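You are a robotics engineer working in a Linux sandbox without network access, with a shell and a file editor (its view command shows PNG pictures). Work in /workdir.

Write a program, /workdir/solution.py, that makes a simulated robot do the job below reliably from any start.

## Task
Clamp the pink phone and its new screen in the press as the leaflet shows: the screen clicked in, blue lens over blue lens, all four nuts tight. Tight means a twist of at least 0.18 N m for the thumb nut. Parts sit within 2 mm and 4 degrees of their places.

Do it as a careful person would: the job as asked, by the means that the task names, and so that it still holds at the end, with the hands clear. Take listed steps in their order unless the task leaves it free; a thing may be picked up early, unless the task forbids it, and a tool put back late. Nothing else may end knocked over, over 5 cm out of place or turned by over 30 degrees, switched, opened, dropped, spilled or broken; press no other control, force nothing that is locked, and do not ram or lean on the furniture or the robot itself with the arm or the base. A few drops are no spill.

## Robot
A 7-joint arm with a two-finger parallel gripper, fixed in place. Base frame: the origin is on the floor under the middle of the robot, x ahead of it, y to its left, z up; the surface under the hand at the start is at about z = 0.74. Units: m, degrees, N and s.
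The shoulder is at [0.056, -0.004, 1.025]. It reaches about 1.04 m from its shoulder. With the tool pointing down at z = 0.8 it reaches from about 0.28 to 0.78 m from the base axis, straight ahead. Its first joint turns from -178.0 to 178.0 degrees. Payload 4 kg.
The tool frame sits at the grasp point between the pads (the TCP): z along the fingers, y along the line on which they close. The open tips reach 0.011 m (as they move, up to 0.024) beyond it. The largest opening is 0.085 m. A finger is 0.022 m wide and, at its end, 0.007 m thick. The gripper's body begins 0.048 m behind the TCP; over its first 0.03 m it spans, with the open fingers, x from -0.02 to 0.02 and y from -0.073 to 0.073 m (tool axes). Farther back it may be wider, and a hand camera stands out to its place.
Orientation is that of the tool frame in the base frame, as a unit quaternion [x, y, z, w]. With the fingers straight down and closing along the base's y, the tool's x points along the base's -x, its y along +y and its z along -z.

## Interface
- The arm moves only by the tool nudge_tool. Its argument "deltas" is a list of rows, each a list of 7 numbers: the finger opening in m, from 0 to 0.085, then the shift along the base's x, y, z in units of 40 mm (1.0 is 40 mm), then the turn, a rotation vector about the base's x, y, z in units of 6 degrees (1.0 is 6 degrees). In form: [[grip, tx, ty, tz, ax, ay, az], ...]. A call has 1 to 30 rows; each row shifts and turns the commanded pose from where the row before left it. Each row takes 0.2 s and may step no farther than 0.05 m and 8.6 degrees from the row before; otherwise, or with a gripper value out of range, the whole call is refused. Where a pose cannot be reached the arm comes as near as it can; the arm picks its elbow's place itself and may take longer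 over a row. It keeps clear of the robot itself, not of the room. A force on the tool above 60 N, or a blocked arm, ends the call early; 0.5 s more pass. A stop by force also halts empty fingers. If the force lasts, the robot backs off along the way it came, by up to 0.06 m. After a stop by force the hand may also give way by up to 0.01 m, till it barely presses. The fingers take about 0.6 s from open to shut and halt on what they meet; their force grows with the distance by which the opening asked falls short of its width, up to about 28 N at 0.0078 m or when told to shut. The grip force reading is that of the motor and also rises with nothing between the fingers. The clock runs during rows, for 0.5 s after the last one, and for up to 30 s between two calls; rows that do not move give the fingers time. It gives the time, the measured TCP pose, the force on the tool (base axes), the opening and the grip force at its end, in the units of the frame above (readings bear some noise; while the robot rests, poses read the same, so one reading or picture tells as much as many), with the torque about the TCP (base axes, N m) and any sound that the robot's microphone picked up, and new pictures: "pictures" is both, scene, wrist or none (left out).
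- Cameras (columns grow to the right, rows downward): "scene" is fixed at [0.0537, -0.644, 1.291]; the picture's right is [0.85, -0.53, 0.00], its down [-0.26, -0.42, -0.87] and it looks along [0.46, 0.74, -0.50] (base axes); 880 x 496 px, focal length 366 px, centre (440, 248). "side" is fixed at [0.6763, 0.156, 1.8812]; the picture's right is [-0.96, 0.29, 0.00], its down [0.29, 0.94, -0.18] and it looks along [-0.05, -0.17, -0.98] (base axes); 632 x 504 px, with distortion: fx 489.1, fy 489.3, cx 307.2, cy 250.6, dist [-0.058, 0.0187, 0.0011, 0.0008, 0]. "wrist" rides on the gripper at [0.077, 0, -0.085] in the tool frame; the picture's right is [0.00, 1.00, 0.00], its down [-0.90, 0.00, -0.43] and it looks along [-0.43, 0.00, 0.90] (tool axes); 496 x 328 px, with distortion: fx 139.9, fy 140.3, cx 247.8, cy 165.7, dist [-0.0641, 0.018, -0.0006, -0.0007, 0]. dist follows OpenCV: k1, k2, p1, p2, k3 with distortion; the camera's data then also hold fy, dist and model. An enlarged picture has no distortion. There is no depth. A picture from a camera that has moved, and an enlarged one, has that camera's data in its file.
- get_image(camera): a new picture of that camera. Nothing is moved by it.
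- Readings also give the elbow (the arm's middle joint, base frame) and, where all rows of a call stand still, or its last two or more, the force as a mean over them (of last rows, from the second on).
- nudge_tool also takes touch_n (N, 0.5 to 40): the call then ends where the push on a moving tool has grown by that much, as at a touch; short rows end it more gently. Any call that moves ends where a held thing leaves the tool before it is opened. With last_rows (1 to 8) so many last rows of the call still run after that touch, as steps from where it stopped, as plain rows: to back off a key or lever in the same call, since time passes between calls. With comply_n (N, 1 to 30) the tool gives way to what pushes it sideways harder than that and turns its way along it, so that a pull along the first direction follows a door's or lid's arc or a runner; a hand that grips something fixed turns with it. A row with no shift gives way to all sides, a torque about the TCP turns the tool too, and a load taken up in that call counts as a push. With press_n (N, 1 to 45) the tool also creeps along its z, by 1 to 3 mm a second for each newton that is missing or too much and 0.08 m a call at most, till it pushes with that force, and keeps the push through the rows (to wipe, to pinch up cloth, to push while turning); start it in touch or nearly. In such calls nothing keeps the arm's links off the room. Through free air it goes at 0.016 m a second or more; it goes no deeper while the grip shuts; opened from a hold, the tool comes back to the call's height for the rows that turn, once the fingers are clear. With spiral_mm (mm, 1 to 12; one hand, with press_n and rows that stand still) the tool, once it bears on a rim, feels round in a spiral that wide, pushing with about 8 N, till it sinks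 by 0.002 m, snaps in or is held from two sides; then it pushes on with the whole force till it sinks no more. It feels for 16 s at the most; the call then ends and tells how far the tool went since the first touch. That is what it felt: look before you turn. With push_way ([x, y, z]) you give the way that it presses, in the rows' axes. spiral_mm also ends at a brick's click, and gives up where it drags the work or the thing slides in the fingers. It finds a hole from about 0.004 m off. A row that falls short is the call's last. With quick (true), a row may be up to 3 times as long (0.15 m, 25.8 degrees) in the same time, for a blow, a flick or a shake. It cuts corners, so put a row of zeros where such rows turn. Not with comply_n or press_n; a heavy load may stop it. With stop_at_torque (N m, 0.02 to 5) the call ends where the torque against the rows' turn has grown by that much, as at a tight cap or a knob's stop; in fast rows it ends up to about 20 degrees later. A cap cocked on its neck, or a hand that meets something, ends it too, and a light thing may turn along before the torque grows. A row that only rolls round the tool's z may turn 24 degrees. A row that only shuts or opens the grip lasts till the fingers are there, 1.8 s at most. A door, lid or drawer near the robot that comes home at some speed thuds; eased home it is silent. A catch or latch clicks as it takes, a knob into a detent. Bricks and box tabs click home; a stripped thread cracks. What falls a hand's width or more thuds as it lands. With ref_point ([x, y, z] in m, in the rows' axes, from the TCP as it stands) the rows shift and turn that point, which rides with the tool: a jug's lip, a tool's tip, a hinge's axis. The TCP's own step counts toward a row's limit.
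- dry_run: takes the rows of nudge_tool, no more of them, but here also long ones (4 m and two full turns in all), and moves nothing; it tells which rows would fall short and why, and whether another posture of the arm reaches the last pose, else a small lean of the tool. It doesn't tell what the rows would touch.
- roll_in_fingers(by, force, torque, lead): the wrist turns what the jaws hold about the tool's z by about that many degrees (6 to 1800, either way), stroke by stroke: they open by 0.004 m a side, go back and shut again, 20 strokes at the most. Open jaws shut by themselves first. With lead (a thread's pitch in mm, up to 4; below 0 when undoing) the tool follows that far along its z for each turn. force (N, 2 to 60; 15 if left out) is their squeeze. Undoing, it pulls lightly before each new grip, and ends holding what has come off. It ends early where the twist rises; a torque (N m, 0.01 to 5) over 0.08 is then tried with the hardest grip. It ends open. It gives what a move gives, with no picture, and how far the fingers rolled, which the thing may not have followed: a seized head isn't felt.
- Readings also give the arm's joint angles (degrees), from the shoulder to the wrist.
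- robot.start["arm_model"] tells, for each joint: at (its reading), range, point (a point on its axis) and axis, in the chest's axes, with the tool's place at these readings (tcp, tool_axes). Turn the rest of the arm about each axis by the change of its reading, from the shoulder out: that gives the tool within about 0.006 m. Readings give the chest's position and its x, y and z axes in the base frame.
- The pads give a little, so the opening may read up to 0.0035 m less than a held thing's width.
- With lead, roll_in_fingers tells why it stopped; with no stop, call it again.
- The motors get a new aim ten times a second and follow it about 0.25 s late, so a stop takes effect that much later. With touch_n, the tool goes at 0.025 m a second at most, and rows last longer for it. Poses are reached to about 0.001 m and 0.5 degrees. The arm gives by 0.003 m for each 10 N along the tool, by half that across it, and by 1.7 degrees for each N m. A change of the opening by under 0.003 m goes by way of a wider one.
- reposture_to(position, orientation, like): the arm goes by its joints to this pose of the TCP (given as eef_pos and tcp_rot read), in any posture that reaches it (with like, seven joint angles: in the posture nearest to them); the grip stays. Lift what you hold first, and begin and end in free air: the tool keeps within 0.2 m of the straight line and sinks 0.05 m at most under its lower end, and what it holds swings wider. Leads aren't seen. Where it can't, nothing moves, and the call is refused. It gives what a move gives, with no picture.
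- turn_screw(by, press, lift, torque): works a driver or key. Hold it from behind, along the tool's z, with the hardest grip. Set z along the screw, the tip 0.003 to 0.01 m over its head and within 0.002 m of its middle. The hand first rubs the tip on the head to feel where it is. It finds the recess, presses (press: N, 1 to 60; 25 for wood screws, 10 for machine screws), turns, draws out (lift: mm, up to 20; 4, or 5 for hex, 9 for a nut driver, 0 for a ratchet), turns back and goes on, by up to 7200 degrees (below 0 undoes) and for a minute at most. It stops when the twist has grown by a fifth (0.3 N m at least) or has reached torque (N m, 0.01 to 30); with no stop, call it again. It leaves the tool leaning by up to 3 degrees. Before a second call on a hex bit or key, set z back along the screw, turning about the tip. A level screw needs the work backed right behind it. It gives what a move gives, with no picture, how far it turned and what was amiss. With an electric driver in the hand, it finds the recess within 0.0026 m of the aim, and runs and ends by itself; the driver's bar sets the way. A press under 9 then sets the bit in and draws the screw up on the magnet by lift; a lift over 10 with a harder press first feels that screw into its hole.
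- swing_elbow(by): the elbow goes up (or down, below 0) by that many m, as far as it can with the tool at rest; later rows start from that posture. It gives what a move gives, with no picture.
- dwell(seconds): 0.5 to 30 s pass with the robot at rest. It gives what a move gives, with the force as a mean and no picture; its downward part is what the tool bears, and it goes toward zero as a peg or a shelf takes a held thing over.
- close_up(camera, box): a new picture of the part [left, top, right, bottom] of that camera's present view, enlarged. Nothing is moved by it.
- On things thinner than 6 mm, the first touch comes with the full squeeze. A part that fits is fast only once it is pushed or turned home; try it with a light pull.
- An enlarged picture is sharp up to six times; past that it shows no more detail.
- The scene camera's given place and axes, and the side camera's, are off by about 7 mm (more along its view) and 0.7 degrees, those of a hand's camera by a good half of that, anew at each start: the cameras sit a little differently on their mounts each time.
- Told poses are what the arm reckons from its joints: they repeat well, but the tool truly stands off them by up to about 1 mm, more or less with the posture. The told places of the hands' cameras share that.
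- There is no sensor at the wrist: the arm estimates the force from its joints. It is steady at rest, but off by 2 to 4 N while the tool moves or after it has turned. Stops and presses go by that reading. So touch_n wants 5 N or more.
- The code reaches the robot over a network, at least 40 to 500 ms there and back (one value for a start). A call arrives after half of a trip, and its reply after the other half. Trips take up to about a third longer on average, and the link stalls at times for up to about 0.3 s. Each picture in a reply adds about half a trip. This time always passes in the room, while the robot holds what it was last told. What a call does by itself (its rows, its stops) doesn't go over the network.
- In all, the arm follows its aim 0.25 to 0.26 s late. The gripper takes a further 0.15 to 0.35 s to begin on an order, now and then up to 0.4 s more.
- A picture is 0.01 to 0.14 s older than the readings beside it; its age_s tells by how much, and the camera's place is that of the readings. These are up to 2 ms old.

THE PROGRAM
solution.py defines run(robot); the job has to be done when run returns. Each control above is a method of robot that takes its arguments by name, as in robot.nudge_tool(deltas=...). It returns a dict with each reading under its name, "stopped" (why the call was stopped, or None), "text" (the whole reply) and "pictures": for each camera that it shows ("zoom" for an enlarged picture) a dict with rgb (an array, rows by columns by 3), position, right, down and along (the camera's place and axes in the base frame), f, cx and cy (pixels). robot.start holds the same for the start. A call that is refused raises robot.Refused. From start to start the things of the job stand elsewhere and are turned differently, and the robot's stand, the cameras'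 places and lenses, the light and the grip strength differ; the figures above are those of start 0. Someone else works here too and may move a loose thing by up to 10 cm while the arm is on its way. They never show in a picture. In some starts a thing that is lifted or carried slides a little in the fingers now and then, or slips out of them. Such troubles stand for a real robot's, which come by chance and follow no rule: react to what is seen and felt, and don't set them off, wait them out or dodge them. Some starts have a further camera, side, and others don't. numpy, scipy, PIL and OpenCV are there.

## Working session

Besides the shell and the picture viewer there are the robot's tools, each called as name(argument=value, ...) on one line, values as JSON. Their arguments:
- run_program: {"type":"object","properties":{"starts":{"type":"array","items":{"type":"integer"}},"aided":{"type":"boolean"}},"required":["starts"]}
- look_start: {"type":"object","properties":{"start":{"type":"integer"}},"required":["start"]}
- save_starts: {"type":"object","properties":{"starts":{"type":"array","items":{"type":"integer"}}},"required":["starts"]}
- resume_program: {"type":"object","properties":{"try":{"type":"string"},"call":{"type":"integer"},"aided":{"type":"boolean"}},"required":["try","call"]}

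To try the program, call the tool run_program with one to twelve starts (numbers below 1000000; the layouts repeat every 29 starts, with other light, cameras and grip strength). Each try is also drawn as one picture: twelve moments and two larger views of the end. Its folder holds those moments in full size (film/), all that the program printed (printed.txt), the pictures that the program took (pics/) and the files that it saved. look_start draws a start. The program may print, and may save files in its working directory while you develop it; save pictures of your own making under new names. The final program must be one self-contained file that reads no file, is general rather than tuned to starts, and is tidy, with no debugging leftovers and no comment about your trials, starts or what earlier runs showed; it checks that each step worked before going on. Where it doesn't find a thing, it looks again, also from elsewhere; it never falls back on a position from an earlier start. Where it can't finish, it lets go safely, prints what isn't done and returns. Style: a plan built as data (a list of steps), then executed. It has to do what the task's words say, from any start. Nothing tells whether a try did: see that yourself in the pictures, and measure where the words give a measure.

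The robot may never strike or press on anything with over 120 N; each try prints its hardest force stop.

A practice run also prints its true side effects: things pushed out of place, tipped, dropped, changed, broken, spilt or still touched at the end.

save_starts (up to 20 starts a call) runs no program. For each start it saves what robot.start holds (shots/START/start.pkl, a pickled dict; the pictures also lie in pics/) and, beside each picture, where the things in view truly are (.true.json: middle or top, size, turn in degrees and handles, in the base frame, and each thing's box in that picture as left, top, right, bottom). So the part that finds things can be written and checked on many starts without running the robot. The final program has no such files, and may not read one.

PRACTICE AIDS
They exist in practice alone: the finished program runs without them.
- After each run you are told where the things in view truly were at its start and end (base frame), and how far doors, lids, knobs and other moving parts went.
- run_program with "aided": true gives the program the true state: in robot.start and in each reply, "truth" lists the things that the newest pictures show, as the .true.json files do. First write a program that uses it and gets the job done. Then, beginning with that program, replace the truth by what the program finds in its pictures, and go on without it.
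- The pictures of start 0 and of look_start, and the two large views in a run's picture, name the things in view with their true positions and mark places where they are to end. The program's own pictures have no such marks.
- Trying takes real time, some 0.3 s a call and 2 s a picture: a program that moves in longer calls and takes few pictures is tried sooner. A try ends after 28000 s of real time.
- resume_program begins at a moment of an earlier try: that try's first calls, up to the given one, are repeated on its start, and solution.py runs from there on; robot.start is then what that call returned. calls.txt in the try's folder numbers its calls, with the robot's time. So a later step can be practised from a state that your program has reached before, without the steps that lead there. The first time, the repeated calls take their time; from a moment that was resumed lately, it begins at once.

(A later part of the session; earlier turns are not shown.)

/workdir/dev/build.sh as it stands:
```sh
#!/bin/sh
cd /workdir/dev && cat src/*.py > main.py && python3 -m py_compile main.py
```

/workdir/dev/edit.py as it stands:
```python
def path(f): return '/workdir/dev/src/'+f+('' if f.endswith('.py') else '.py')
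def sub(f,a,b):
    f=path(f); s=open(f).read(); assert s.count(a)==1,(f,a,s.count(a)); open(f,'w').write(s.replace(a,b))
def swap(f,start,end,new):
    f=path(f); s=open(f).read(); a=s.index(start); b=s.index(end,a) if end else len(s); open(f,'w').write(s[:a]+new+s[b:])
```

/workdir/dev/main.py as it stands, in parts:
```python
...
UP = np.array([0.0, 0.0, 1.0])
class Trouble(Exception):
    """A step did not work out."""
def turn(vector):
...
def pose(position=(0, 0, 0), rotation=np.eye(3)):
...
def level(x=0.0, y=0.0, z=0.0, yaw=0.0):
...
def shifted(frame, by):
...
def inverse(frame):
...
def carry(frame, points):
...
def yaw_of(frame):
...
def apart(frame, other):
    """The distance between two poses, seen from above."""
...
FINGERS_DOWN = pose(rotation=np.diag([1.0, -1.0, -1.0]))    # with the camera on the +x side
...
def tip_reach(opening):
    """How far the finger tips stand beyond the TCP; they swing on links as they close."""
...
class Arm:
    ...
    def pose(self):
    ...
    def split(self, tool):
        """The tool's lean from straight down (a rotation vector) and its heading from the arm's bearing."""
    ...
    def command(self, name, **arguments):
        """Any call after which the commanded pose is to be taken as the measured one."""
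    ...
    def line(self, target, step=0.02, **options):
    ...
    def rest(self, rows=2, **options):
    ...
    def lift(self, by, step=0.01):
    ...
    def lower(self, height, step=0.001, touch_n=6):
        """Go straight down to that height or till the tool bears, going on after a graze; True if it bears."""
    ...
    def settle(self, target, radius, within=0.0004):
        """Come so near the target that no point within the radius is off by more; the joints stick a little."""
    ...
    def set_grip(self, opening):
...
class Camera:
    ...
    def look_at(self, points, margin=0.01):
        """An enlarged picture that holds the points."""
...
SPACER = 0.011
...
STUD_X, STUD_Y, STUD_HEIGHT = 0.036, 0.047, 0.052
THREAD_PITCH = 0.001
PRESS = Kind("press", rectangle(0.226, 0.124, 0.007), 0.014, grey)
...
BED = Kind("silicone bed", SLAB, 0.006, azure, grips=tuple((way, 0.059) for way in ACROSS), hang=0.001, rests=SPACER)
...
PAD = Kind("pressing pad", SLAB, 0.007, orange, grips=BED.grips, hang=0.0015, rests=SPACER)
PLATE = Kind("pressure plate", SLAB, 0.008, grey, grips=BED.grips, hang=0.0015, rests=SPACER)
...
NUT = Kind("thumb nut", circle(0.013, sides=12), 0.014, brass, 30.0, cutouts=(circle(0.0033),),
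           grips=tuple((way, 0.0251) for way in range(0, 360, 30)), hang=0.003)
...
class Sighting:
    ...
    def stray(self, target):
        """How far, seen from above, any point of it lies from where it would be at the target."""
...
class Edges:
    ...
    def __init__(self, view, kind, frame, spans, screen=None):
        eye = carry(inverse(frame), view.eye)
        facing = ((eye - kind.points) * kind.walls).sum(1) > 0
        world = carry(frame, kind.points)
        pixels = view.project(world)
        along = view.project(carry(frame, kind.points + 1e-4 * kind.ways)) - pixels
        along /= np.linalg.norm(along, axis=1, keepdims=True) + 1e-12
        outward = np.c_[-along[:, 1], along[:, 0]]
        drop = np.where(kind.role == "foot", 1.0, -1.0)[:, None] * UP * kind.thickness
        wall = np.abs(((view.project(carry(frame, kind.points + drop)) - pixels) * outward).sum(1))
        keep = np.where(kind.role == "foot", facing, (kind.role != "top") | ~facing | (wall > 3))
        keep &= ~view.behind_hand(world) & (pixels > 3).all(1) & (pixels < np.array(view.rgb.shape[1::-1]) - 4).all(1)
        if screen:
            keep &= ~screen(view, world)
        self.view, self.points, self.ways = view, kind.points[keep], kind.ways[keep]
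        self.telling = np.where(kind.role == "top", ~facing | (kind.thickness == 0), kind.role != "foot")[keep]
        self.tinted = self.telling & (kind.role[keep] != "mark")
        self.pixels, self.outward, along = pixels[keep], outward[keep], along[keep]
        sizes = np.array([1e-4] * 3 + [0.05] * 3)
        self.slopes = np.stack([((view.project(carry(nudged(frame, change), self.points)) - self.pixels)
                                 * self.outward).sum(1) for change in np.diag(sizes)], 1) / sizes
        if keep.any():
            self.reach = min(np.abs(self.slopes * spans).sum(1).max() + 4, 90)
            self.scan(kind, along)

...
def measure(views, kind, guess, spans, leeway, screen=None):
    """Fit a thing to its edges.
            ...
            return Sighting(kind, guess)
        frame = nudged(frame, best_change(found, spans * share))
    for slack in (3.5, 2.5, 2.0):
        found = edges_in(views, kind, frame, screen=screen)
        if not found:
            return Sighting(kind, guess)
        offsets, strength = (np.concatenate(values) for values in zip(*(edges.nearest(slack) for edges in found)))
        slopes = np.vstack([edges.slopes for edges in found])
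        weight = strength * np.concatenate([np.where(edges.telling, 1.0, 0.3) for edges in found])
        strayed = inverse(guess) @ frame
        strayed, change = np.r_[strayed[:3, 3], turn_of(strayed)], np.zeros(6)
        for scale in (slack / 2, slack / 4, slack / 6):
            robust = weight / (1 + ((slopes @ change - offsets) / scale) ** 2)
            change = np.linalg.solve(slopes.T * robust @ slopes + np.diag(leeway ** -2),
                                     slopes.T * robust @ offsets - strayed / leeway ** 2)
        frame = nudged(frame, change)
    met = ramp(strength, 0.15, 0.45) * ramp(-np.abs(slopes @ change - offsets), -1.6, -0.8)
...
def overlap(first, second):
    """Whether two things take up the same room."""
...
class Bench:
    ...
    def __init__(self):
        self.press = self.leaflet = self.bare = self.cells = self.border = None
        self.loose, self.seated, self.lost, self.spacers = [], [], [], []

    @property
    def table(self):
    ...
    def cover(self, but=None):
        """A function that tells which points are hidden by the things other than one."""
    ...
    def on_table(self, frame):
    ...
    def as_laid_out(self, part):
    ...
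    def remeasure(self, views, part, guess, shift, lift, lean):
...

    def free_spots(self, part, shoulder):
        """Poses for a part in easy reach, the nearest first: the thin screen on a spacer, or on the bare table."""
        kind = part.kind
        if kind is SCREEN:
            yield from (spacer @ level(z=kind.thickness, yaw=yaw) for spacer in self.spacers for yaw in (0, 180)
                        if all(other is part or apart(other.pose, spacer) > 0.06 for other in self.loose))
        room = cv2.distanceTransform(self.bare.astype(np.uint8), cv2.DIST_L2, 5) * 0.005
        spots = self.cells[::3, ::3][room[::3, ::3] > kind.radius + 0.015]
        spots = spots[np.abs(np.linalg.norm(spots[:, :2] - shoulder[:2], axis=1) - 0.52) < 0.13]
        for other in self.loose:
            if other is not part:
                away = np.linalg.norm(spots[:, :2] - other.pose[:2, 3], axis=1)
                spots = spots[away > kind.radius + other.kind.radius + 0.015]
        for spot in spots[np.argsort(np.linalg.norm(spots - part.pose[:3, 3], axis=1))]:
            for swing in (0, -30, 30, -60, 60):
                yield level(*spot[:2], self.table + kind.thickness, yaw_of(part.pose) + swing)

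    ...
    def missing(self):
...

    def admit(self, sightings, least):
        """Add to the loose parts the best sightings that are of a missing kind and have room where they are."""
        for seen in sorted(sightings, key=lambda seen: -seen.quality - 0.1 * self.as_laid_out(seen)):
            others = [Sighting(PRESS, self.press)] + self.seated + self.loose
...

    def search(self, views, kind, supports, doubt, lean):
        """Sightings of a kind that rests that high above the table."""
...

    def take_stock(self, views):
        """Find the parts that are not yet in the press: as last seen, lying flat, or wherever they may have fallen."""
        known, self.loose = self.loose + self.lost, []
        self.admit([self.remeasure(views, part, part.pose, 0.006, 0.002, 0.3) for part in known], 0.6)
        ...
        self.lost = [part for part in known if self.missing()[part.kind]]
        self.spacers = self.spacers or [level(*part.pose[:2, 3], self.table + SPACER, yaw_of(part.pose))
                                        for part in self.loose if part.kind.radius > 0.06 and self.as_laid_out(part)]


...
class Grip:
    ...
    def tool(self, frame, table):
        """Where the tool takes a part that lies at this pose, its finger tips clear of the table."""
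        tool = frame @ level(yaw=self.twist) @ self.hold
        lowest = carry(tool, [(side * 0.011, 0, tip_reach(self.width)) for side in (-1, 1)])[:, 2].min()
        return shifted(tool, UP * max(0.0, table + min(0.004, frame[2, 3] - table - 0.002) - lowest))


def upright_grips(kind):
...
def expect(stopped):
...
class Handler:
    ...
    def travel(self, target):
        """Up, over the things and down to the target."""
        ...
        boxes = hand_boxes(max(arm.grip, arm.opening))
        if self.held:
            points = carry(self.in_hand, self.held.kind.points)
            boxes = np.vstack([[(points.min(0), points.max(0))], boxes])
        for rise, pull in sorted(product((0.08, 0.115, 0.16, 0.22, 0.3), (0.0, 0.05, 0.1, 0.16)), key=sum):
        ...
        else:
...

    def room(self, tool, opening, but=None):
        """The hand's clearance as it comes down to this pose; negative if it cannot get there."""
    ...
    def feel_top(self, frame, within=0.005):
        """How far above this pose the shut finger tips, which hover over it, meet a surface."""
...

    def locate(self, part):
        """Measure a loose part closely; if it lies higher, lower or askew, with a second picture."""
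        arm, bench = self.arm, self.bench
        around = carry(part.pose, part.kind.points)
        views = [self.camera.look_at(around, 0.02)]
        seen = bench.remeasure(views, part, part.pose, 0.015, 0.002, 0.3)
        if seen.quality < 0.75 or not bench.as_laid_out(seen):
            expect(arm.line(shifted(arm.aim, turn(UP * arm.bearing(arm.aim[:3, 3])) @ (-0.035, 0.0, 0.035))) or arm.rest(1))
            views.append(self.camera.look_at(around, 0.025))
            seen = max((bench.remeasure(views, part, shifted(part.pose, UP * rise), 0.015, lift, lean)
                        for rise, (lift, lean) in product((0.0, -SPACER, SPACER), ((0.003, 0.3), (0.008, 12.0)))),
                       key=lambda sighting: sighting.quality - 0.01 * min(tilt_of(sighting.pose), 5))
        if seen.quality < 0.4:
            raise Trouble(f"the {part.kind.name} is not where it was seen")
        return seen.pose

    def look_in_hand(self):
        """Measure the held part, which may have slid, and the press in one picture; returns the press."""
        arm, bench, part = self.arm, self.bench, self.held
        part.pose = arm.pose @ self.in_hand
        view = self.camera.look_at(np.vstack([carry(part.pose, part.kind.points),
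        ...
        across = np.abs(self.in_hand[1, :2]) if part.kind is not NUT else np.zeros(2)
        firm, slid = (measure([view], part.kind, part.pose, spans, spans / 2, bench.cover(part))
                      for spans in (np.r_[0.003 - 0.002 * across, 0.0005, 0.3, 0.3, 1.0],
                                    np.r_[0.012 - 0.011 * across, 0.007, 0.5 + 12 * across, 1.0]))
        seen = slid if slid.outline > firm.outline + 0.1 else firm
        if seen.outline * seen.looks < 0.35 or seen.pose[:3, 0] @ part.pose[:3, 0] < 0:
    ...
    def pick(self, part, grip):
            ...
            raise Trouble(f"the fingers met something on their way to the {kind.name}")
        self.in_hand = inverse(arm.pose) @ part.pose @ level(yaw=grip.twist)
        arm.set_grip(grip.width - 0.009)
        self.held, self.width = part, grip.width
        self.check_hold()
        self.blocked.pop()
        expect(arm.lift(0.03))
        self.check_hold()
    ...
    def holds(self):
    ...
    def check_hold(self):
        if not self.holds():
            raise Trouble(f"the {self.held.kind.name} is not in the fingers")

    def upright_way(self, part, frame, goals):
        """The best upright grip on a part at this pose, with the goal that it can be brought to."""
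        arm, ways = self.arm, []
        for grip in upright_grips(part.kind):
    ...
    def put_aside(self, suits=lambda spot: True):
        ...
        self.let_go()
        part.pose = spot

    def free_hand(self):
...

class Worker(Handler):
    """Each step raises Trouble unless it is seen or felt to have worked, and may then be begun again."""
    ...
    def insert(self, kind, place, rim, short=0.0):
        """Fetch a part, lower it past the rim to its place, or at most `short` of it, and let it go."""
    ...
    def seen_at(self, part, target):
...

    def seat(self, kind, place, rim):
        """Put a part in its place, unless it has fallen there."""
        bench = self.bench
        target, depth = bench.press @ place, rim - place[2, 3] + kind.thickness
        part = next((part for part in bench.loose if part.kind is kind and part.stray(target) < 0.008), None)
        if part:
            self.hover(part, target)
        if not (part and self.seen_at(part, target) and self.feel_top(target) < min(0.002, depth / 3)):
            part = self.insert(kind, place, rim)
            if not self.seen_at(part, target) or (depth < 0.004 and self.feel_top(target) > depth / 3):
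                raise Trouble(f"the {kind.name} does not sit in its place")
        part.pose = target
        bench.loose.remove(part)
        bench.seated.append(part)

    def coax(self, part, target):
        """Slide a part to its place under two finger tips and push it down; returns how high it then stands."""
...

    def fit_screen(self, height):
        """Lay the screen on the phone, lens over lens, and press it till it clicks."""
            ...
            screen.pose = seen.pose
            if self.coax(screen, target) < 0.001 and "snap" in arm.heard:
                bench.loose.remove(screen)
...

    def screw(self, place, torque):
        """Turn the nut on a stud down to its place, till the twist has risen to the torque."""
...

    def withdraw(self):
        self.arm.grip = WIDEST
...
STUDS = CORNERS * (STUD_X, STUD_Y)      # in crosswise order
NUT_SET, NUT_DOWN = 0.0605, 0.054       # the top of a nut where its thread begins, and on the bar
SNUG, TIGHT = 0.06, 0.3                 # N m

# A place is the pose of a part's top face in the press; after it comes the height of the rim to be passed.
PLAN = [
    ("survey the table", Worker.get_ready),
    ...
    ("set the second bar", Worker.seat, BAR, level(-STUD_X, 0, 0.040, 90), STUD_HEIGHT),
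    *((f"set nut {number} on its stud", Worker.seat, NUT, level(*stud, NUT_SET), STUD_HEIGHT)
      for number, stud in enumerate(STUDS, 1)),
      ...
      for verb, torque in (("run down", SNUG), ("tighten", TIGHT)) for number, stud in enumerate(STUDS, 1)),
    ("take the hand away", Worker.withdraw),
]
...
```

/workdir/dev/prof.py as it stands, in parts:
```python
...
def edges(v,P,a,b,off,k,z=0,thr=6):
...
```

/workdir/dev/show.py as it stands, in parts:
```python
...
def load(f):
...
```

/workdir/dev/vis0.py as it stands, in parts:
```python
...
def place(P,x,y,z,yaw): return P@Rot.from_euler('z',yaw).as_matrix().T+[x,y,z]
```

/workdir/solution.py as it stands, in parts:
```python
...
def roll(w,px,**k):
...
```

```bash
cd /workdir; cat dev/tw.py; for s in 2 3 6 7 10 12 14; do echo "== start $s"; grep -E "pop|snap" runs/023_start$s/trace.txt | grep -vE "^ +TW" | cut -c1-60,150-330 | head -8; grep -E "^ +TW" runs/023_start$s/trace.txt | awk '{n++; if ($0 ~ /pop|snap/) print n": "$2,$3,$4,$NF,$(NF-1),$(NF-2)}' | cut -c1-100 | head -12; done
```

```text
import sys,re
for s in sys.argv[1:]:
    print('==',s); row=[]
    for l in open(f'/workdir/runs/{s}/trace.txt'):
        if l.startswith('   TW'):
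            m=re.match(r'\s+TW (\d) (\d+) h=(\S+) T .* net (\S+) yaw (\S+) .*\] (.*)',l); k,by,h,net,yaw,snd=m.groups()
            snd=snd.strip().replace('snap','S').replace('pop','P'); snd='' if not snd.strip('|') else snd
            row.append(f'{float(net):.2f}{snd}')
            if k=='3':
                if float(h)<0.35: print(h,' '.join(row),end=' ;; ')
                row=[]
        elif re.match(r'   ROLL . \S+ (?!None)|END|== nuts',l): print('\n' if 'ROLL 0' in l else '',l.strip()[:40].replace('the twist at the wrist','TWIST'),re.findall('snap|pop|crack',l),end=' ')
    print()
== start 2
222 nudge delta=13 touch=6 t=338.3 p=[0.6405,0.1691,0.7923] 
348 nudge delta=5 touch=6 t=510.9 p=[0.6408,0.2055,0.8094] F
349 nudge delta=3 t=512.5 p=[0.6408,0.2054,0.8094] F=[-0.5,-
== nuts, heard so far snappopsnap
1516 nudge delta=7 t=2435.1 p=[0.6864,0.2058,0.8193] F=[0.7,
1517 nudge delta=2 t=2436.1 p=[0.6864,0.2058,0.8193] F=[0.1,
1526 nudge delta=3 t=2446.4 p=[0.6866,0.1335,0.82] F=[-1.8,0
1527 nudge delta=7 t=2448.4 p=[0.6863,0.1336,0.82] F=[0.4,-0
88: 3 20 h=-0.5 ||popsnap| 0.8] 0.6,
89: 0 20 h=-0.6 |pop|snappop|snap 0.8] -0.4,
90: 1 20 h=-0.6 pop|snap|| -0.2] 0.1,
92: 3 20 h=-0.6 ||popsnap| -0.9] 0.2,
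93: 0 20 h=-0.6 ||pop|snap -0.7] 0.2,
== start 3
197 nudge delta=13 touch=6 t=340.6 p=[0.6402,-0.0306,0.7934]
== nuts, heard so far snap
== start 6
193 nudge delta=12 touch=6 t=367.6 p=[0.6413,0.0689,0.7929] 
== nuts, heard so far snap
1772 nudge delta=3 t=3293.1 p=[0.5928,0.0347,0.82] F=[1.6,-0
1773 nudge delta=5 t=3295.0 p=[0.5929,0.0346,0.8199] F=[1.0,
1783 nudge delta=3 t=3310.1 p=[0.6867,0.1065,0.8204] F=[0.7,
1784 nudge delta=5 t=3312.0 p=[0.6866,0.1065,0.8203] F=[0.7,
1795 nudge delta=5 t=3328.4 p=[0.687,0.0348,0.8202] F=[0.4,-
1796 nudge delta=2 t=3329.8 p=[0.687,0.0348,0.8202] F=[0.2,-
111: 2 15 h=-0.5 |pop|snap| 1.7] -1.0,
112: 3 15 h=-0.5 |pop|snap| 1.0] -0.8,
113: 0 15 h=-0.5 ||popsnap| -1.0] -1.0,
114: 1 15 h=-0.5 ||pop|snap -1.0] -0.8,
115: 2 15 h=-0.5 |pop|snap|pop 1.2] -0.6,
116: 3 15 h=-0.5 |snap||pop -0.3] -1.0,
117: 0 15 h=-0.6 |snap|pop| 0.7] 0.6,
118: 1 15 h=-0.6 ||snappop|snap -0.4] -0.3,
119: 2 15 h=-0.6 |pop||snap -0.5] 0.0,
120: 3 15 h=-0.6 ||pop| -1.6] -4.0,
121: 0 15 h=-0.6 |snap|popsnap| 1.3] -1.1,
122: 1 15 h=-0.6 |pop|| 0.2] 0.4,
== start 7
238 nudge delta=13 touch=6 t=374.7 p=[0.6421,0.1683,0.7941] 
330 nudge delta=6 touch=6 t=511.7 p=[0.6426,0.1336,0.8135] F
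331 nudge delta=3 t=513.4 p=[0.6421,0.1336,0.8131] F=[1.2,0.
== nuts, heard so far snappopsnap
570 roll_ by=720 lead=1.0 torqu=0.08 t=1197.2 p=[0.6883,0.20nd is still held {'heard': 'pop','fingers rolled': 31.0,'strokes': 1}
   ROLL 3 31.0 it has come off its thread and is still held 
574 roll_ by=720 lead=1.0 torqu=0.08 t=1251.9 p=[0.6889,0.20gers rolled': 720.0,'strokes': 5}
   ROLL 3 720.0 None snap
37: 0 45 h=-0.6 ||pop|snap 0.6] 0.9,
39: 2 45 h=-0.6 ||popsnap| -0.9] 2.0,
40: 3 45 h=-0.6 ||popsnap| -0.5] -0.1,
41: 0 45 h=-0.7 ||pop| -1.2] 1.5,
42: 1 45 h=-0.7 ||snap| -1.2] 1.9,
43: 2 45 h=-0.7 |pop|snappop| -1.3] 0.6,
44: 3 45 h=-0.7 |snap|| -1.3] 1.1,
45: 0 45 h=-0.8 ||pop| 0.8] 2.2,
46: 1 45 h=-0.8 ||snap| 0.3] 1.2,
47: 2 45 h=-0.8 ||pop|snap -1.6] 0.9,
49: 0 45 h=-0.9 ||pop| -0.9] -0.1,
50: 1 45 h=-0.9 ||snap| -0.6] 0.5,
== start 10
226 nudge delta=12 touch=6 t=372.9 p=[0.6405,0.1697,0.793] F
== nuts, heard so far snap
1424 nudge delta=2 t=2543.2 p=[0.6869,0.2062,0.8206] F=[0.3,
1425 nudge delta=3 t=2544.9 p=[0.6869,0.2061,0.8206] F=[0.5,
1466 nudge delta=3 t=2601.7 p=[0.6872,0.2066,0.8206] F=[0.0,
1490 nudge delta=2 t=2635.5 p=[0.593,0.206,0.8205] F=[0.7,0.
1491 nudge delta=3 t=2637.2 p=[0.593,0.206,0.8206] F=[0.4,0.
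1500 nudge delta=7 t=2649.5 p=[0.5929,0.1337,0.82] F=[0.0,0.
80: 3 20 h=-0.4 ||pop|snap -0.4] 0.2,
84: 3 20 h=-0.5 |pop|| -1.2] -0.9,
86: 1 20 h=-0.5 ||snap|pop -1.4] 0.8,
87: 2 20 h=-0.5 ||snappop|snap -0.2] -0.1,
88: 3 20 h=-0.5 |pop|snap| -1.1] -1.7,
89: 0 20 h=-0.6 |pop||snap 0.9] 1.1,
90: 1 20 h=-0.6 pop||snap| 2.0] 0.8,
91: 2 20 h=-0.6 |pop|snap| -2.2] 0.2,
== start 12
215 nudge delta=12 touch=6 t=421.5 p=[0.6409,0.0695,0.793] F
== nuts, heard so far snap
== start 14
200 nudge delta=13 touch=6 t=310.2 p=[0.6413,0.1693,0.793] F
316 nudge delta=2 press=12 spira=3 t=463.0 p=[0.6405,0.1343,or is held from tw {'the tool went since the first touch': [0.0005,-0.0002,-0.0107],'heard': 'pop'}
317 nudge delta=3 t=464.6 p=[0.6411,0.1338,0.8087] F=[0.1,-0
== nuts, heard so far snappopsnap
878 nudge delta=20 t=1747.4 p=[0.6878,0.1343,0.8202] F=[-0.7
889 nudge delta=20 t=1765.4 p=[0.5932,0.2061,0.8202] F=[-0.3
923 nudge delta=2 t=1819.1 p=[0.6882,0.1343,0.8204] F=[2.4,1
924 nudge delta=3 t=1821.3 p=[0.6882,0.1342,0.8203] F=[-1.9,
29: 0 60 h=-0.6 ||pop| 0.4] -2.7,
30: 1 60 h=-0.6 ||snap| -1.8] -3.4,
33: 0 60 h=-0.8 ||pop|snap 0.8] 1.2,
35: 2 60 h=-0.8 ||pop|snap -1.2] -2.4,
41: 0 60 h=-1.1 ||popsnap|pop -0.9] 0.7,
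42: 1 60 h=-1.1 |snap|| -0.1] 0.1,
45: 0 60 h=-1.3 ||popsnap|pop -1.4] -1.8,
46: 1 60 h=-1.3 |snap|| -2.2] -2.9,
```

```bash
cd /workdir; grep -B1 -E "^[0-9]+ roll" runs/024_start2/trace.txt | sed -E 's/F=\[[^]]*\]//' | cut -c1-190 | head -20; grep -E "^ +TW" runs/023_start3/trace.txt | awk '{print $2,$4,$12,$17,$18}' | tail -48 | paste - - - -
```

```text
71 nudge delta=1 touch=10 t=118.9 p=[0.6868,0.134,0.8263]  w=0.0387 j=[7,57,-13,56,12,68,54]  
72 roll_ by=720 lead=1.0 torqu=0.08 t=169.2 p=[0.6865,0.1341,0.8255]  w=0.0372 j=[22,57,24,58,-22,68,-109]  {'fingers rolled': 720.0,'strokes': 5}
--
75 nudge delta=1 touch=10 t=177.0 p=[0.6867,0.134,0.8228]  w=0.0393 j=[6,58,-15,56,14,68,53]  
76 roll_ by=720 lead=1.0 torqu=0.08 t=227.0 p=[0.687,0.1338,0.8219]  w=0.0372 j=[21,58,23,57,-21,69,-108]  {'fingers rolled': 720.0,'strokes': 5}
--
80 nudge delta=1 t=235.6 p=[0.6869,0.1332,0.8212]  w=0.0393 j=[5,58,-16,56,14,68,53]  
81 roll_ by=560.0 lead=1.0 torqu=0.08 t=272.4 p=[0.6865,0.1337,0.8198]  w=0.0359 j=[23,58,28,58,-25,69,-126]  {'fingers rolled': 560.0,'strokes': 4}
--
90 nudge delta=1 t=286.3 p=[0.6867,0.1336,0.8188]  w=0.0393 j=[6,58,-14,56,13,67,53]  
91 roll_ lead=1.0 by=500 torqu=0.25 t=304.2 p=[0.6865,0.1341,0.8178]  w=0.0385 j=[20,58,20,57,-18,68,-87] the twist at the wrist rose to the torque asked fo {'fingers rolled': 145.0,'strokes
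--
289 nudge delta=1 touch=10 t=481.2 p=[0.686,0.1338,0.8192]  w=0.0393 j=[7,58,-13,56,12,68,54]  
290 roll_ lead=1.0 by=200 torqu=0.4 t=498.8 p=[0.687,0.1345,0.8175]  w=0.0393 j=[12,57,-2,56,2,66,7] the twist at the wrist rose to the torque asked fo {'fingers rolled': 76.0,'strokes': 2}
--
355 nudge delta=1 touch=10 t=556.5 p=[0.6866,0.1338,0.8192]  w=0.0393 j=[6,58,-13,56,12,67,54]  
356 roll_ lead=1.0 by=200 torqu=3 force=60 t=566.4 p=[0.6871,0.1349,0.8183]  w=0.0385 j=[24,59,30,58,-27,70,-125]  {'fingers rolled': 200.0,'strokes': 2}
--
365 nudge delta=1 t=580.4 p=[0.6867,0.1334,0.8189]  w=0.0385 j=[7,58,-12,56,11,67,54]  
366 roll_ lead=1.0 by=200 torqu=3 force=60 t=590.1 p=[0.6864,0.132,0.8178]  w=0.0372 j=[23,59,29,57,-26,70,-125]  {'fingers rolled': 200.0,'strokes': 2}
0 h=-0.4 0.030 24.0 24.0	1 h=-0.4 0.000 24.0 24.0	2 h=-0.4 -0.040 25.5 25.5	3 h=-0.4 0.010 25.5 25.5
0 h=-0.5 -0.070 25.5 25.5	1 h=-0.5 -0.020 25.5 25.5	2 h=-0.5 -0.040 25.5 25.5	3 h=-0.5 0.080 24.0 24.0
0 h=-0.5 0.050 25.5 25.5	1 h=-0.5 -0.030 25.5 25.5	2 h=-0.5 0.150 24.0 24.0	3 h=-0.5 0.030 25.5 25.5
0 h=-0.6 0.000 24.0 24.0	1 h=-0.6 0.030 24.0 24.0	2 h=-0.6 0.060 25.5 25.5	3 h=-0.6 0.060 25.5 25.5
0 h=-0.7 -0.010 25.5 25.5	1 h=-0.7 0.010 25.5 25.5	2 h=-0.7 0.020 25.5 25.5	3 h=-0.7 -0.020 24.0 24.0
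0 h=-0.8 0.040 25.5 25.5	1 h=-0.8 -0.040 25.5 25.5	2 h=-0.8 0.000 24.0 24.0	3 h=-0.8 -0.080 25.5 25.5
0 h=-0.9 -0.020 24.0 24.0	1 h=-0.9 0.020 24.0 24.0	2 h=-0.9 0.060 25.5 25.5	3 h=-0.9 0.050 25.5 25.3
0 h=-1.0 0.010 25.5 25.5	1 h=-1.0 0.050 25.5 25.5	2 h=-1.0 0.180 25.5 25.5	3 h=-1.0 0.070 24.8 24.8
0 h=-1.0 0.110 25.5 24.0	1 h=-1.0 -0.090 25.5 24.0	2 h=-1.0 -0.030 24.0 24.0	3 h=-1.0 -0.080 26.0 26.0
0 h=-1.1 0.040 25.5 25.5	1 h=-1.1 0.020 25.5 25.5	2 h=-1.1 0.120 25.5 25.5	3 h=-1.1 -0.020 25.3 24.0
0 h=-1.2 0.020 25.5 24.0	1 h=-1.2 -0.030 25.5 24.0	2 h=-1.2 0.010 25.5 24.0	3 h=-1.2 0.050 25.5 25.5
0 h=-1.3 0.030 25.5 25.5	1 h=-1.3 0.110 25.5 25.5	2 h=-1.3 0.110 25.5 25.5	3 h=-1.3 0.110 25.5 24.0
```

```bash
cd /workdir; cat dev/t_slip.py; python3 dev/t_slip.py 018 019 020 021 022 023 2>&1 | cut -c1-220 | head -40; grep -h "left the tool" runs/02[0-3]*/trace.txt | cut -c1-250 | head -5
```

```text
import re,glob,sys
for f in sorted(sum((glob.glob(f'/workdir/runs/{r}_start*/trace.txt') for r in sys.argv[1:]),[])):
    L=open(f).read().split('\n'); t0=None; n=0; last=None
    for i,l in enumerate(L):
        if l.startswith(' > pick'): what=l[9:60]; t0=None; picked=False
        m=re.search(r'^(\d+) nudge delta=(\d+).* t=([\d.]+) p=(\S+) .*w=([\d.]+)',l)
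        if m: last=m; n+=1
        if l.startswith(' < pick True'): t0=float(last[3]); n=0; picked=True
        if l.startswith('!!') and ('fingers' in l or 'left the tool' in l):
            after=next((x.strip() for x in L[i:i+80] if x.startswith('     <'+what[:6])),'')
            print(f.split('/')[3],what[:42],'|',l.split(':',1)[1][-42:],'|',f'{n} calls {float(last[3])-t0:.1f}s after' if t0 else 'in pick',last[4],'w',last[5],'|',after[-55:])
021_start0 silicone bed [477.8 146.2 756.2] yaw 106.1 | he commanded pose is now the measured one) | 2 calls 7.5s after [0.6402,-0.0289,0.8552] w 0.0497 |  bed [645.9 -29.7 779.4] yaw 91.6 tilt 1.7 q 0.95*1.00>
021_start0 silicone bed [645.9 -29.7 779.4] yaw 91.6  |  the silicone bed is not in the fingers | in pick [0.6465,-0.0289,0.7924] w 0.0505 | bed [649.1 -21.1 781.1] yaw 92.5 tilt 12.1 q 0.94*1.00>
021_start0 silicone bed [639.2 -26.8 783. ] yaw 91.0  |  the silicone bed is not in the fingers | in pick [0.6403,-0.0297,0.7953] w 0.0505 |  bed [637.9 -28.3 767.8] yaw 91.7 tilt 5.5 q 1.00*1.00>
021_start0 pressure plate [459.  151.7 758.2] yaw 106 |  the pressure plate is not in the fingers | in pick [0.4628,0.1488,0.772] w 0.05 | ate [465.  130.4 746.9] yaw 106.1 tilt 0.0 q 0.85*1.00>
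021_start0 pressure plate [463.6 149.9 764.3] yaw 106 |  the pressure plate is not in the fingers | in pick [0.4623,0.1541,0.7768] w 0.05 | ate [658.6 193.1 758.9] yaw 106.2 tilt 0.0 q 0.94*1.00>
021_start0 thumb nut [760.   89.4 752.9] yaw 20.3 til | he commanded pose is now the measured one) | 1 calls 1.1s after [0.7603,0.0889,0.8094] w 0.0159 |  nut [762.7  90.4 753.4] yaw 21.2 tilt 0.0 q 0.88*1.00>
021_start1 end stop [638.2 552.5 763.5] yaw 41.7 tilt |  the end stop is not in the fingers | in pick [0.6327,0.5485,0.7698] w 0.0108 | stop [713.1 569.3 763.7] yaw 41.6 tilt 0.0 q 1.00*1.00>
021_start1 pressure plate [629.8 -65.3 758. ] yaw 90. | te does not lie in the fingers as expected | 5 calls 10.1s after [0.6391,0.1702,0.8457] w 0.0591 | late [445.  170.2 748.2] yaw 90.1 tilt 0.0 q 1.00*1.00>
021_start4 pressure plate [629.8 -11.4 759.8] yaw 92. | te does not lie in the fingers as expected | 5 calls 9.1s after [0.6411,0.2207,0.8464] w 0.0592 | late [461.3 320.9 748.8] yaw 89.8 tilt 0.0 q 1.00*1.00>
021_start5 pressure plate [ 584.8 -127.9  758.7] yaw  | te does not lie in the fingers as expected | 5 calls 10.4s after [0.6397,0.1198,0.8462] w 0.0587 | late [399.  245.7 748.4] yaw 89.9 tilt 0.0 q 1.00*1.00>
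022_start13 end stop [ 610.  -340.   764.4] yaw -86.9  | he commanded pose is now the measured one) | 2 calls 3.9s after [0.6372,-0.0396,0.8517] w 0.0108 | top [881.4 454.  764.3] yaw 104.6 tilt 0.0 q 1.00*1.00>
022_start13 pressure plate [447.  280.4 766.1] yaw 117 |  the pressure plate is not in the fingers | in pick [0.4455,0.2841,0.7794] w 0.05 | e [ 630.8 -171.1  759.3] yaw 91.0 tilt 0.0 q 0.94*1.00>
022_start13 pressure plate [446.  284.3 766.4] yaw 117 |  the pressure plate is not in the fingers | in pick [0.4444,0.2842,0.7791] w 0.0503 | ate [621.9 376.3 759.3] yaw 117.7 tilt 0.0 q 0.65*1.00>
022_start13 pressure plate [ 529.7 -183.7  764.5] yaw  |  the pressure plate is not in the fingers | in pick [0.5304,-0.1833,0.7784] w 0.0503 | 
022_start2 pressure plate [460.  430.5 758.5] yaw 89. |  the pressure plate is not in the fingers | in pick [0.4633,0.4253,0.7711] w 0.0504 | late [463.1 430.7 758. ] yaw 89.7 tilt 0.0 q 0.88*1.00>
022_start2 pressure plate [457.1 435.3 747.7] yaw 89. |  the pressure plate is not in the fingers | in pick [0.4595,0.4361,0.7676] w 0.0512 | 
022_start7 pressure plate [467.9 -75.2 746.6] yaw 88. |  the pressure plate is not in the fingers | in pick [0.471,-0.0732,0.7655] w 0.0504 | late [693.4 407.1 747.5] yaw 86.9 tilt 0.0 q 0.96*1.00>
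022_start8 end stop [ 708.  -264.4  764. ] yaw 45.8 t |  the end stop is not in the fingers | in pick [0.7073,-0.2647,0.7699] w 0.0108 | p [ 613.9 -252.2  763.9] yaw 72.9 tilt 0.0 q 1.00*1.00>
022_start8 screen [430.  260.  742.7] yaw -83.3 tilt  |  the screen is not in the fingers | in pick [0.4329,0.2602,0.763] w 0.0476 | een [437.6 260.5 742.6] yaw -83.7 tilt 0.0 q 0.97*0.98>
022_start8 screen [437.6 260.5 742.6] yaw -83.7 tilt  |  the screen is not in the fingers | in pick [0.4397,0.2618,0.7634] w 0.0476 | een [443.5 262.  743. ] yaw -83.8 tilt 0.0 q 0.94*0.88>
022_start8 screen [443.5 262.  743. ] yaw -83.8 tilt  |  the screen is not in the fingers | in pick [0.4451,0.2623,0.7634] w 0.0476 | een [447.9 262.9 742.7] yaw -83.3 tilt 0.0 q 0.94*1.00>
022_start8 screen [447.9 262.9 742.7] yaw -83.3 tilt  | he commanded pose is now the measured one) | 6 calls 7.4s after [0.6408,0.172,0.8462] w 0.0491 | een [638.3 170.1 775.1] yaw -90.8 tilt 3.1 q 0.87*1.00>
023_start5 pressure plate [ 584.9 -127.9  758.4] yaw  | sure plate has slid too far in the fingers | 26 calls 56.7s after [0.6385,0.1194,0.8041] w 0.0587 | ate [398.3 243.8 748.1] yaw -90.9 tilt 0.0 q 1.00*1.00>
023_start5 pressure plate [398.3 243.8 748.1] yaw -90 | sure plate has slid too far in the fingers | 27 calls 44.4s after [0.6405,0.1205,0.8062] w 0.0587 | late [531.  357.1 797. ] yaw 93.7 tilt 1.0 q 0.97*0.40>
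023_start5 pressure plate [514.6 373.9 768.8] yaw 94. |  the pressure plate is not in the fingers | in pick [0.5087,0.3741,0.7783] w 0.0503 | ate [509.9 369.  766.1] yaw 93.4 tilt 11.6 q 0.81*1.00>
023_start5 pressure plate [522.5 374.9 763.6] yaw 94. |  the pressure plate is not in the fingers | in pick [0.5308,0.3719,0.7783] w 0.0507 | ate [516.3 369.4 770.9] yaw 94.6 tilt 28.5 q 0.72*1.00>
023_start5 pressure plate [516.8 373.4 763.9] yaw 94. |  the pressure plate is not in the fingers | in pick [0.5246,0.3729,0.7783] w 0.0507 | late [385.  409.9 748.1] yaw 90.0 tilt 0.0 q 1.00*1.00>
023_start5 pressure plate [385.  409.9 748.1] yaw 90. | sure plate has slid too far in the fingers | 19 calls 38.4s after [0.6398,0.1216,0.8057] w 0.0587 | 
023_start6 thumb nut [412.9 137.6 756.5] yaw 22.2 til |  the thumb nut is not in the fingers | in pick [0.4128,0.1373,0.7677] w 0.0161 |  nut [533.8  63.7 754.3] yaw -0.0 tilt 0.0 q 1.00*1.00>
125 nudge delta=27 t=213.3 p=[0.6402,-0.0289,0.8552] F=[-1.4,0.5,-0.3] w=0.0497 j=[11,48,26,73,-22,64,-72] row 27: the held thing left the tool 
!! lay in the bed: the arm stopped short (stopped in row 27: the held thing left the tool; the commanded pose is now the measured one)
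684 nudge delta=2 t=1029.7 p=[0.7603,0.0889,0.8094] F=[-0.5,-0.3,-3.6] w=0.0159 j=[6,70,-6,29,6,81,63] row 2: the held thing left the tool 
!! set nut 4 on its stud: the arm stopped short (stopped in row 2: the held thing left the tool; the commanded pose is now the measured one)
101 nudge delta=12 t=185.7 p=[0.6372,-0.0396,0.8517] F=[-3.5,1.8,-0.4] w=0.0108 j=[0,46,8,73,-7,61,0] row 12: the held thing left the tool 
```

```bash
cd /workdir/dev && cp -r src src_v2 && cat > /tmp/e1.py <<'EOF'
import sys; sys.path.insert(0,'/workdir/dev')
from edit import *
# in-hand fit
sub('50_fit','''        self.tinted = self.telling''','''        self.weight = np.where(self.telling, 1.0, np.where((kind.role == "foot") & (wall < 6), 2.0, 0.3)[keep])
        self.tinted = self.telling''')
sub('50_fit','''np.concatenate([np.where(edges.telling, 1.0, 0.3) for edges in found])''','''np.concatenate([edges.weight for edges in found])''')
swap('70_work','        firm, slid = (measure','        seen = slid if','''        slight = np.r_[0.004 - 0.003 * across, 0.002, 0.5 + 2 * across, 1.0]
        large = np.r_[0.012 - 0.011 * across, 0.007, 0.5 + 12 * across, 1.0]
        firm, slid = (measure([view], part.kind, part.pose, spans, leeway, bench.cover(part)) for spans, leeway in
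                      ((slight, np.r_[0.002 - 0.001 * across, 0.0007, 0.25 + 0.5 * across, 0.5]), (large, large / 2)))
''')
# thin parts on the table
sub('65_grip','''its finger tips clear of the table."""''','''its finger tips clear of the table if they can be."""''')
sub('65_grip','frame[2, 3] - table - 0.002)','frame[2, 3] - table - 0.0045)')
sub('70_work','''        self.in_hand = inverse(arm.pose) @ part.pose @ level(yaw=grip.twist)
        arm.set_grip(grip.width - 0.009)
        self.held, self.width = part, grip.width
''','''        tool = arm.pose
        arm.set_grip(grip.width - 0.009)
        tool[2, 3] = arm.pose[2, 3]     # the tips may bear on the table as they close
        self.held, self.width, self.in_hand = part, grip.width, inverse(tool) @ part.pose @ level(yaw=grip.twist)
''')
# locate
swap('70_work','    def locate(self, part):','    def look_in_hand','''    def locate(self, part):
        """Measure the loose part under the hand; if it lies higher, lower or askew, from several sides."""
        arm, bench = self.arm, self.bench
        around, hover = carry(part.pose, part.kind.points), arm.aim
        views = [self.camera.look_at(around, 0.02)]
        seen = bench.remeasure(views, part, part.pose, 0.015, 0.002, 0.3)
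        if seen.quality < 0.75 or not bench.as_laid_out(seen):
            arm.lift(0.04)
            for x, y in ((-0.02, 0.055), (-0.08, 0.0), (-0.02, -0.055), (0.0, 0.0)):
                tool = shifted(hover, turn(UP * yaw_of(hover)) @ (x, y, 0.04))
                if self.room(tool, arm.grip) > 0.006 and (len(views) < 4 or not x):
                    expect(arm.line(tool) or arm.rest(1))
                    views += [self.camera.look_at(around, 0.025)] * (len(views) < 4)
            seen = bench.study(views, part)
        if seen.quality < 0.4:
            bench.blanks.append(Sighting(part.kind, part.pose))
            raise Trouble(f"the {part.kind.name} is not where it was seen")
        return seen.pose

''')
sub('60_bench','''    def free_spots(''','''    def study(self, views, part):
        """Measure a part that may lie anyhow near where it is thought to be."""
        flat = level(*part.pose[:3, 3], yaw_of(part.pose))
        trials = [(shifted(flat, UP * rise), 0.003, 0.3) for rise in (0.0, -SPACER, SPACER)]
        trials += [(shifted(flat, UP * rise) @ pose(rotation=turn((roll, 0, 0))), 0.008, 12.0)
                   for rise in (0.0, -SPACER, SPACER) for roll in (0, -18, 18)] + [(part.pose, 0.008, 8.0)]
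        best = max((self.remeasure(views, part, guess, 0.015, lift, lean) for guess, lift, lean in trials),
                   key=lambda seen: seen.quality)
        return max(best, self.remeasure(views, part, best.pose, 0.003, 0.003, 4.0), key=lambda seen: seen.quality)

    def free_spots(''')
sub('60_bench','''        self.loose, self.seated, self.lost, self.spacers = [], [], [], []
''','''        self.loose, self.seated, self.lost, self.spacers = [], [], [], []
        self.blanks = []        # where a part was looked for, gripped in vain or lost from the hand
''')
swap('60_bench','    def admit(','    def search(','''    def trust(self, seen):
        """A sighting's quality, marked down if it has misled before or lies far from where the part was last."""
        blanks = sum(blank.kind is seen.kind and seen.stray(blank.pose) < 0.012 for blank in self.blanks)
        away = min((apart(part.pose, seen.pose) for part in self.lost if part.kind is seen.kind), default=0.0)
        return (seen.quality + 0.1 * self.as_laid_out(seen)) * 0.7 ** blanks * (0.7 if away > 0.13 else 1.0)

    def admit(self, sightings, least):
        """Add to the loose parts the best sightings that are of a missing kind and have room where they are."""
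        for seen in sorted(sightings, key=self.trust, reverse=True):
            others = [Sighting(PRESS, self.press)] + self.seated + self.loose
            if (self.missing()[seen.kind] and self.trust(seen) > least and seen.quality > 0.3 and self.on_table(seen.pose)
                    and not any(overlap(other, seen) or (other.kind is seen.kind and apart(other.pose, seen.pose) < 0.02)
                                for other in others)):
                self.loose.append(seen)

''')
swap('60_bench','        known, self.loose = self.loose','        self.spacers = self.spacers or','''        self.lost, self.loose = self.loose + self.lost, []
        found = [self.remeasure(views, part, part.pose, 0.006, 0.002, 0.3) for part in self.lost]
        self.admit(found, 0.6)
        found += [Sighting(part.kind, part.pose, 0.7, 0.7) for part in self.lost if part.quality]
        for layers, doubt, lean, least in (([(0.0, SPACER)], 0.002, 0.0, 0.65),
                                           ([(0.005, 0.015, 0.025), (0.035, 0.045, 0.055)], 0.006, 10.0, 0.0)):
            found += [seen for kind, count in self.missing().items() if count for supports in layers
                      for seen in self.search(views, kind, supports, doubt, lean)]
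            self.admit(found, least)
        self.lost = [part for part in self.lost if self.missing()[part.kind]]
''')
sub('60_bench','''# where a part was looked for, gripped in vain or lost from the hand''','''# where a part was looked for or gripped in vain''')
sub('60_bench','''    def trust(self, seen):''','''    def doubt(self, part):
        """Note that a part was not to be had where it was thought to be."""
        self.blanks.append(Sighting(part.kind, part.pose))
        part.fit = 0.0

    def trust(self, seen):''')
sub('70_work','''            bench.blanks.append(Sighting(part.kind, part.pose))
''','''            bench.doubt(part)
''')
sub('70_work','''        self.check_hold()
        self.blocked.pop()
''','''        if not self.holds():
            bench.doubt(part)
        self.check_hold()
        part.fit = 0.0      # from here on its place is unknown, should it fall
        self.blocked.pop()
''')
sub('70_work','''        part.pose = spot
''','''        part.pose, part.fit = spot, 1.0
''')
sub('70_work','''        if self.held:
            self.held.pose, self.held = arm.pose @ self.in_hand, None
''','''        if self.held:
            self.held.pose, self.held = arm.pose @ self.in_hand, None
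''')
# seat: feel the slabs
swap('75_build','    def seat(self, kind','    def coax','''    def seat(self, kind, place, rim):
        """Put a part in its place, unless it has fallen there."""
        bench = self.bench
        target, slack = bench.press @ place, min(0.002, (rim - place[2, 3] + kind.thickness) / 3)
        part = next((part for part in bench.loose if part.kind is kind and part.stray(target) < 0.008), None)
        if part:
            self.hover(part, target)
        if not (part and self.seen_at(part, target) and self.feel_top(target, 0.012) < slack):
            part = self.insert(kind, place, rim)
            if not self.seen_at(part, target) or (kind in (BED, PAD, PLATE) and self.feel_top(target, 0.012) > slack):
                raise Trouble(f"the {kind.name} does not sit in its place")
        part.pose = target
        bench.loose.remove(part)
        bench.seated.append(part)

''')
swap('75_build','    def screw(self, place','    def withdraw','''    def reach_nut(self, nut):
        """Bring the open fingers round a nut on its stud, square to its flats and with room to roll."""
        arm = self.arm
        grip = min(upright_grips(NUT)[::2], key=lambda grip: abs(arm.split(nut.pose @ grip.hold)[1] - 50))
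        tool, arm.grip = nut.pose @ grip.hold, grip.opening
        self.travel(shifted(tool, UP * 0.018))
        if arm.lower(tool[2, 3], 0.003, 10) or arm.settle(tool, 0.0, 0.0008):
            raise Trouble("the fingers met something on their way to the nut")

    def screw_on(self, place, stud):
        """Set a nut on a stud and spin it down till it is felt to stand just clear of the bar."""
        arm, bench = self.arm, self.bench
        target = bench.press @ place
        if not any(part.kind is NUT and part.stray(target) < 0.008 for part in bench.seated):
            self.seat(NUT, level(*place[:2, 3], NUT_SET), stud)
        nut = bench.seated[-1]
        for _ in range(12):
            strokes = min(4, round((nut.pose[2, 3] - target[2, 3]) / THREAD_PITCH * 3))
            if strokes > 0:
                self.reach_nut(nut)
                opening = arm.grip
                arm.command("roll_in_fingers", by=120 * strokes, lead=THREAD_PITCH * 1000, torque=0.08)
                nut.pose = screwed(nut.pose, arm.reading["fingers rolled"])
                arm.set_grip(opening)
                continue
            arm.lift(0.025)
            height = self.feel_top(target, 0.008)
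            if height < 0.0006:
                return
            nut.pose[2, 3] = target[2, 3] + height
        bench.loose.append(bench.seated.pop())
        raise Trouble("the nut does not run down its thread")

    def twist(self, nut):
        """Turn a nut on a little with the hardest grip. True if it holds so fast that its corners
        force the fingers off its flats, which takes about 0.4 N m."""
        arm = self.arm
        self.reach_nut(nut)
        opening = arm.grip
        arm.set_grip(0.0)
        narrowest, forced = arm.opening, False
        for _ in range(3):
            expect(arm.line(screwed(arm.aim, 10)))
            nut.pose, narrowest = screwed(nut.pose, 10), min(narrowest, arm.opening)
            forced = narrowest < NUT_FLATS and arm.opening > narrowest + 0.0007
            if forced:
                break
        arm.set_grip(opening)
        return forced

    def tighten(self):
        """Go round the nuts crosswise, a little at a time, so that the load on the screen stays even."""
        slack = [part for part in self.bench.seated if part.kind is NUT]
        for _ in range(36):
            slack = [nut for nut in slack if not self.twist(nut)]
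        if slack:
            raise Trouble("a nut does not come tight")

    def check_click(self, height):
        """If the screen was last heard to pop out, press on the stack till it snaps in again."""
        arm = self.arm
        if not self.clicked():
            tool = self.bench.press @ level(z=height + tip_reach(0.0), yaw=90) @ FINGERS_DOWN
            arm.set_grip(0.0)
            self.travel(shifted(tool, UP * 0.01))
            arm.lower(tool[2, 3] - 0.012, touch_n=30)
            arm.lift(0.04)
        if not self.clicked():
            raise Trouble("the screen has popped out")

''')
sub('75_build','''    def fit_screen(''','''    def clicked(self):
        return self.arm.heard.rfind("snap") > self.arm.heard.rfind("pop")

    def fit_screen(''')
sub('75_build','''and "snap" in arm.heard:''','''and self.clicked():''')
sub('75_build','''class Worker(Handler):''','''NUT_SET = 0.0592        # the top of a nut above the press where its thread begins
NUT_FLATS = 0.0249      # the fingers shut to less than this on a nut's flats


def screwed(frame, by):
    """The frame after it has been turned that far down an upright thread."""
    return pose(frame[:3, 3] - UP * THREAD_PITCH * by / 360, turn(-UP * by) @ frame[:3, :3])


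class Worker(Handler):''')
swap('80_plan','NUT_SET, NUT_DOWN','\n# A place is','')
swap('80_plan','    *((f"set nut','    ("take the hand','''    *((f"screw on nut {number}", Worker.screw_on, level(*stud, 0.0545), STUD_HEIGHT) for number, stud in enumerate(STUDS, 1)),
    ("tighten the nuts", Worker.tighten),
    ("check the screen's click", Worker.check_click, 0.030),
''')
EOF
python3 /tmp/e1.py && ./build.sh && sed -n '/^STUDS/,/^ATTEMPTS/p' main.py; python3 - <<'EOF'
import pickle,glob,sys
sys.path.insert(0,'/workdir/dev')
from harness import *
f=sorted(glob.glob('/workdir/runs/023_start5/m0*.pkl'))[60]
d=pickle.load(open(f,'rb')); t=d['truth']; print(type(t)); print(t[0] if isinstance(t,list) else t['things'][0])
EOF
```

```text
STUDS = CORNERS * (STUD_X, STUD_Y)      # in crosswise order

# A place is the pose of a part's top face in the press; after it comes the height of the rim to be passed.
PLAN = [
    ("survey the table", Worker.get_ready),
    ("set the first end stop", Worker.seat, STOP, level(PIN_X, 0, 0.024, 90), PIN_HEIGHT),
    ("set the second end stop", Worker.seat, STOP, level(-PIN_X, 0, 0.024, -90), PIN_HEIGHT),
    ("lay in the bed", Worker.seat, BED, level(z=0.006), STOP.thickness),
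    ("lay in the phone", Worker.seat, PHONE, level(z=0.014), STOP.thickness),
    ("click in the screen", Worker.fit_screen, 0.015),
    ("lay on the pad", Worker.seat, PAD, level(z=0.022), STOP.thickness),
    ("lay on the plate", Worker.seat, PLATE, level(z=0.030), STOP.thickness),
    ("set the first bar", Worker.seat, BAR, level(STUD_X, 0, 0.040, 90), STUD_HEIGHT),
    ("set the second bar", Worker.seat, BAR, level(-STUD_X, 0, 0.040, 90), STUD_HEIGHT),
    *((f"screw on nut {number}", Worker.screw_on, level(*stud, 0.0545), STUD_HEIGHT) for number, stud in enumerate(STUDS, 1)),
    ("tighten the nuts", Worker.tighten),
    ("check the screen's click", Worker.check_click, 0.030),
    ("take the hand away", Worker.withdraw),
]
ATTEMPTS = 6
<class 'list'>
{'name': 'end stop', 'centre': [0.64, 0.048, 0.766], 'size': [0.034, 0.076, 0.024], 'yaw': -90.0, 'tilt': 0, 'foot_top_z': [0.754, 0.778]}
```

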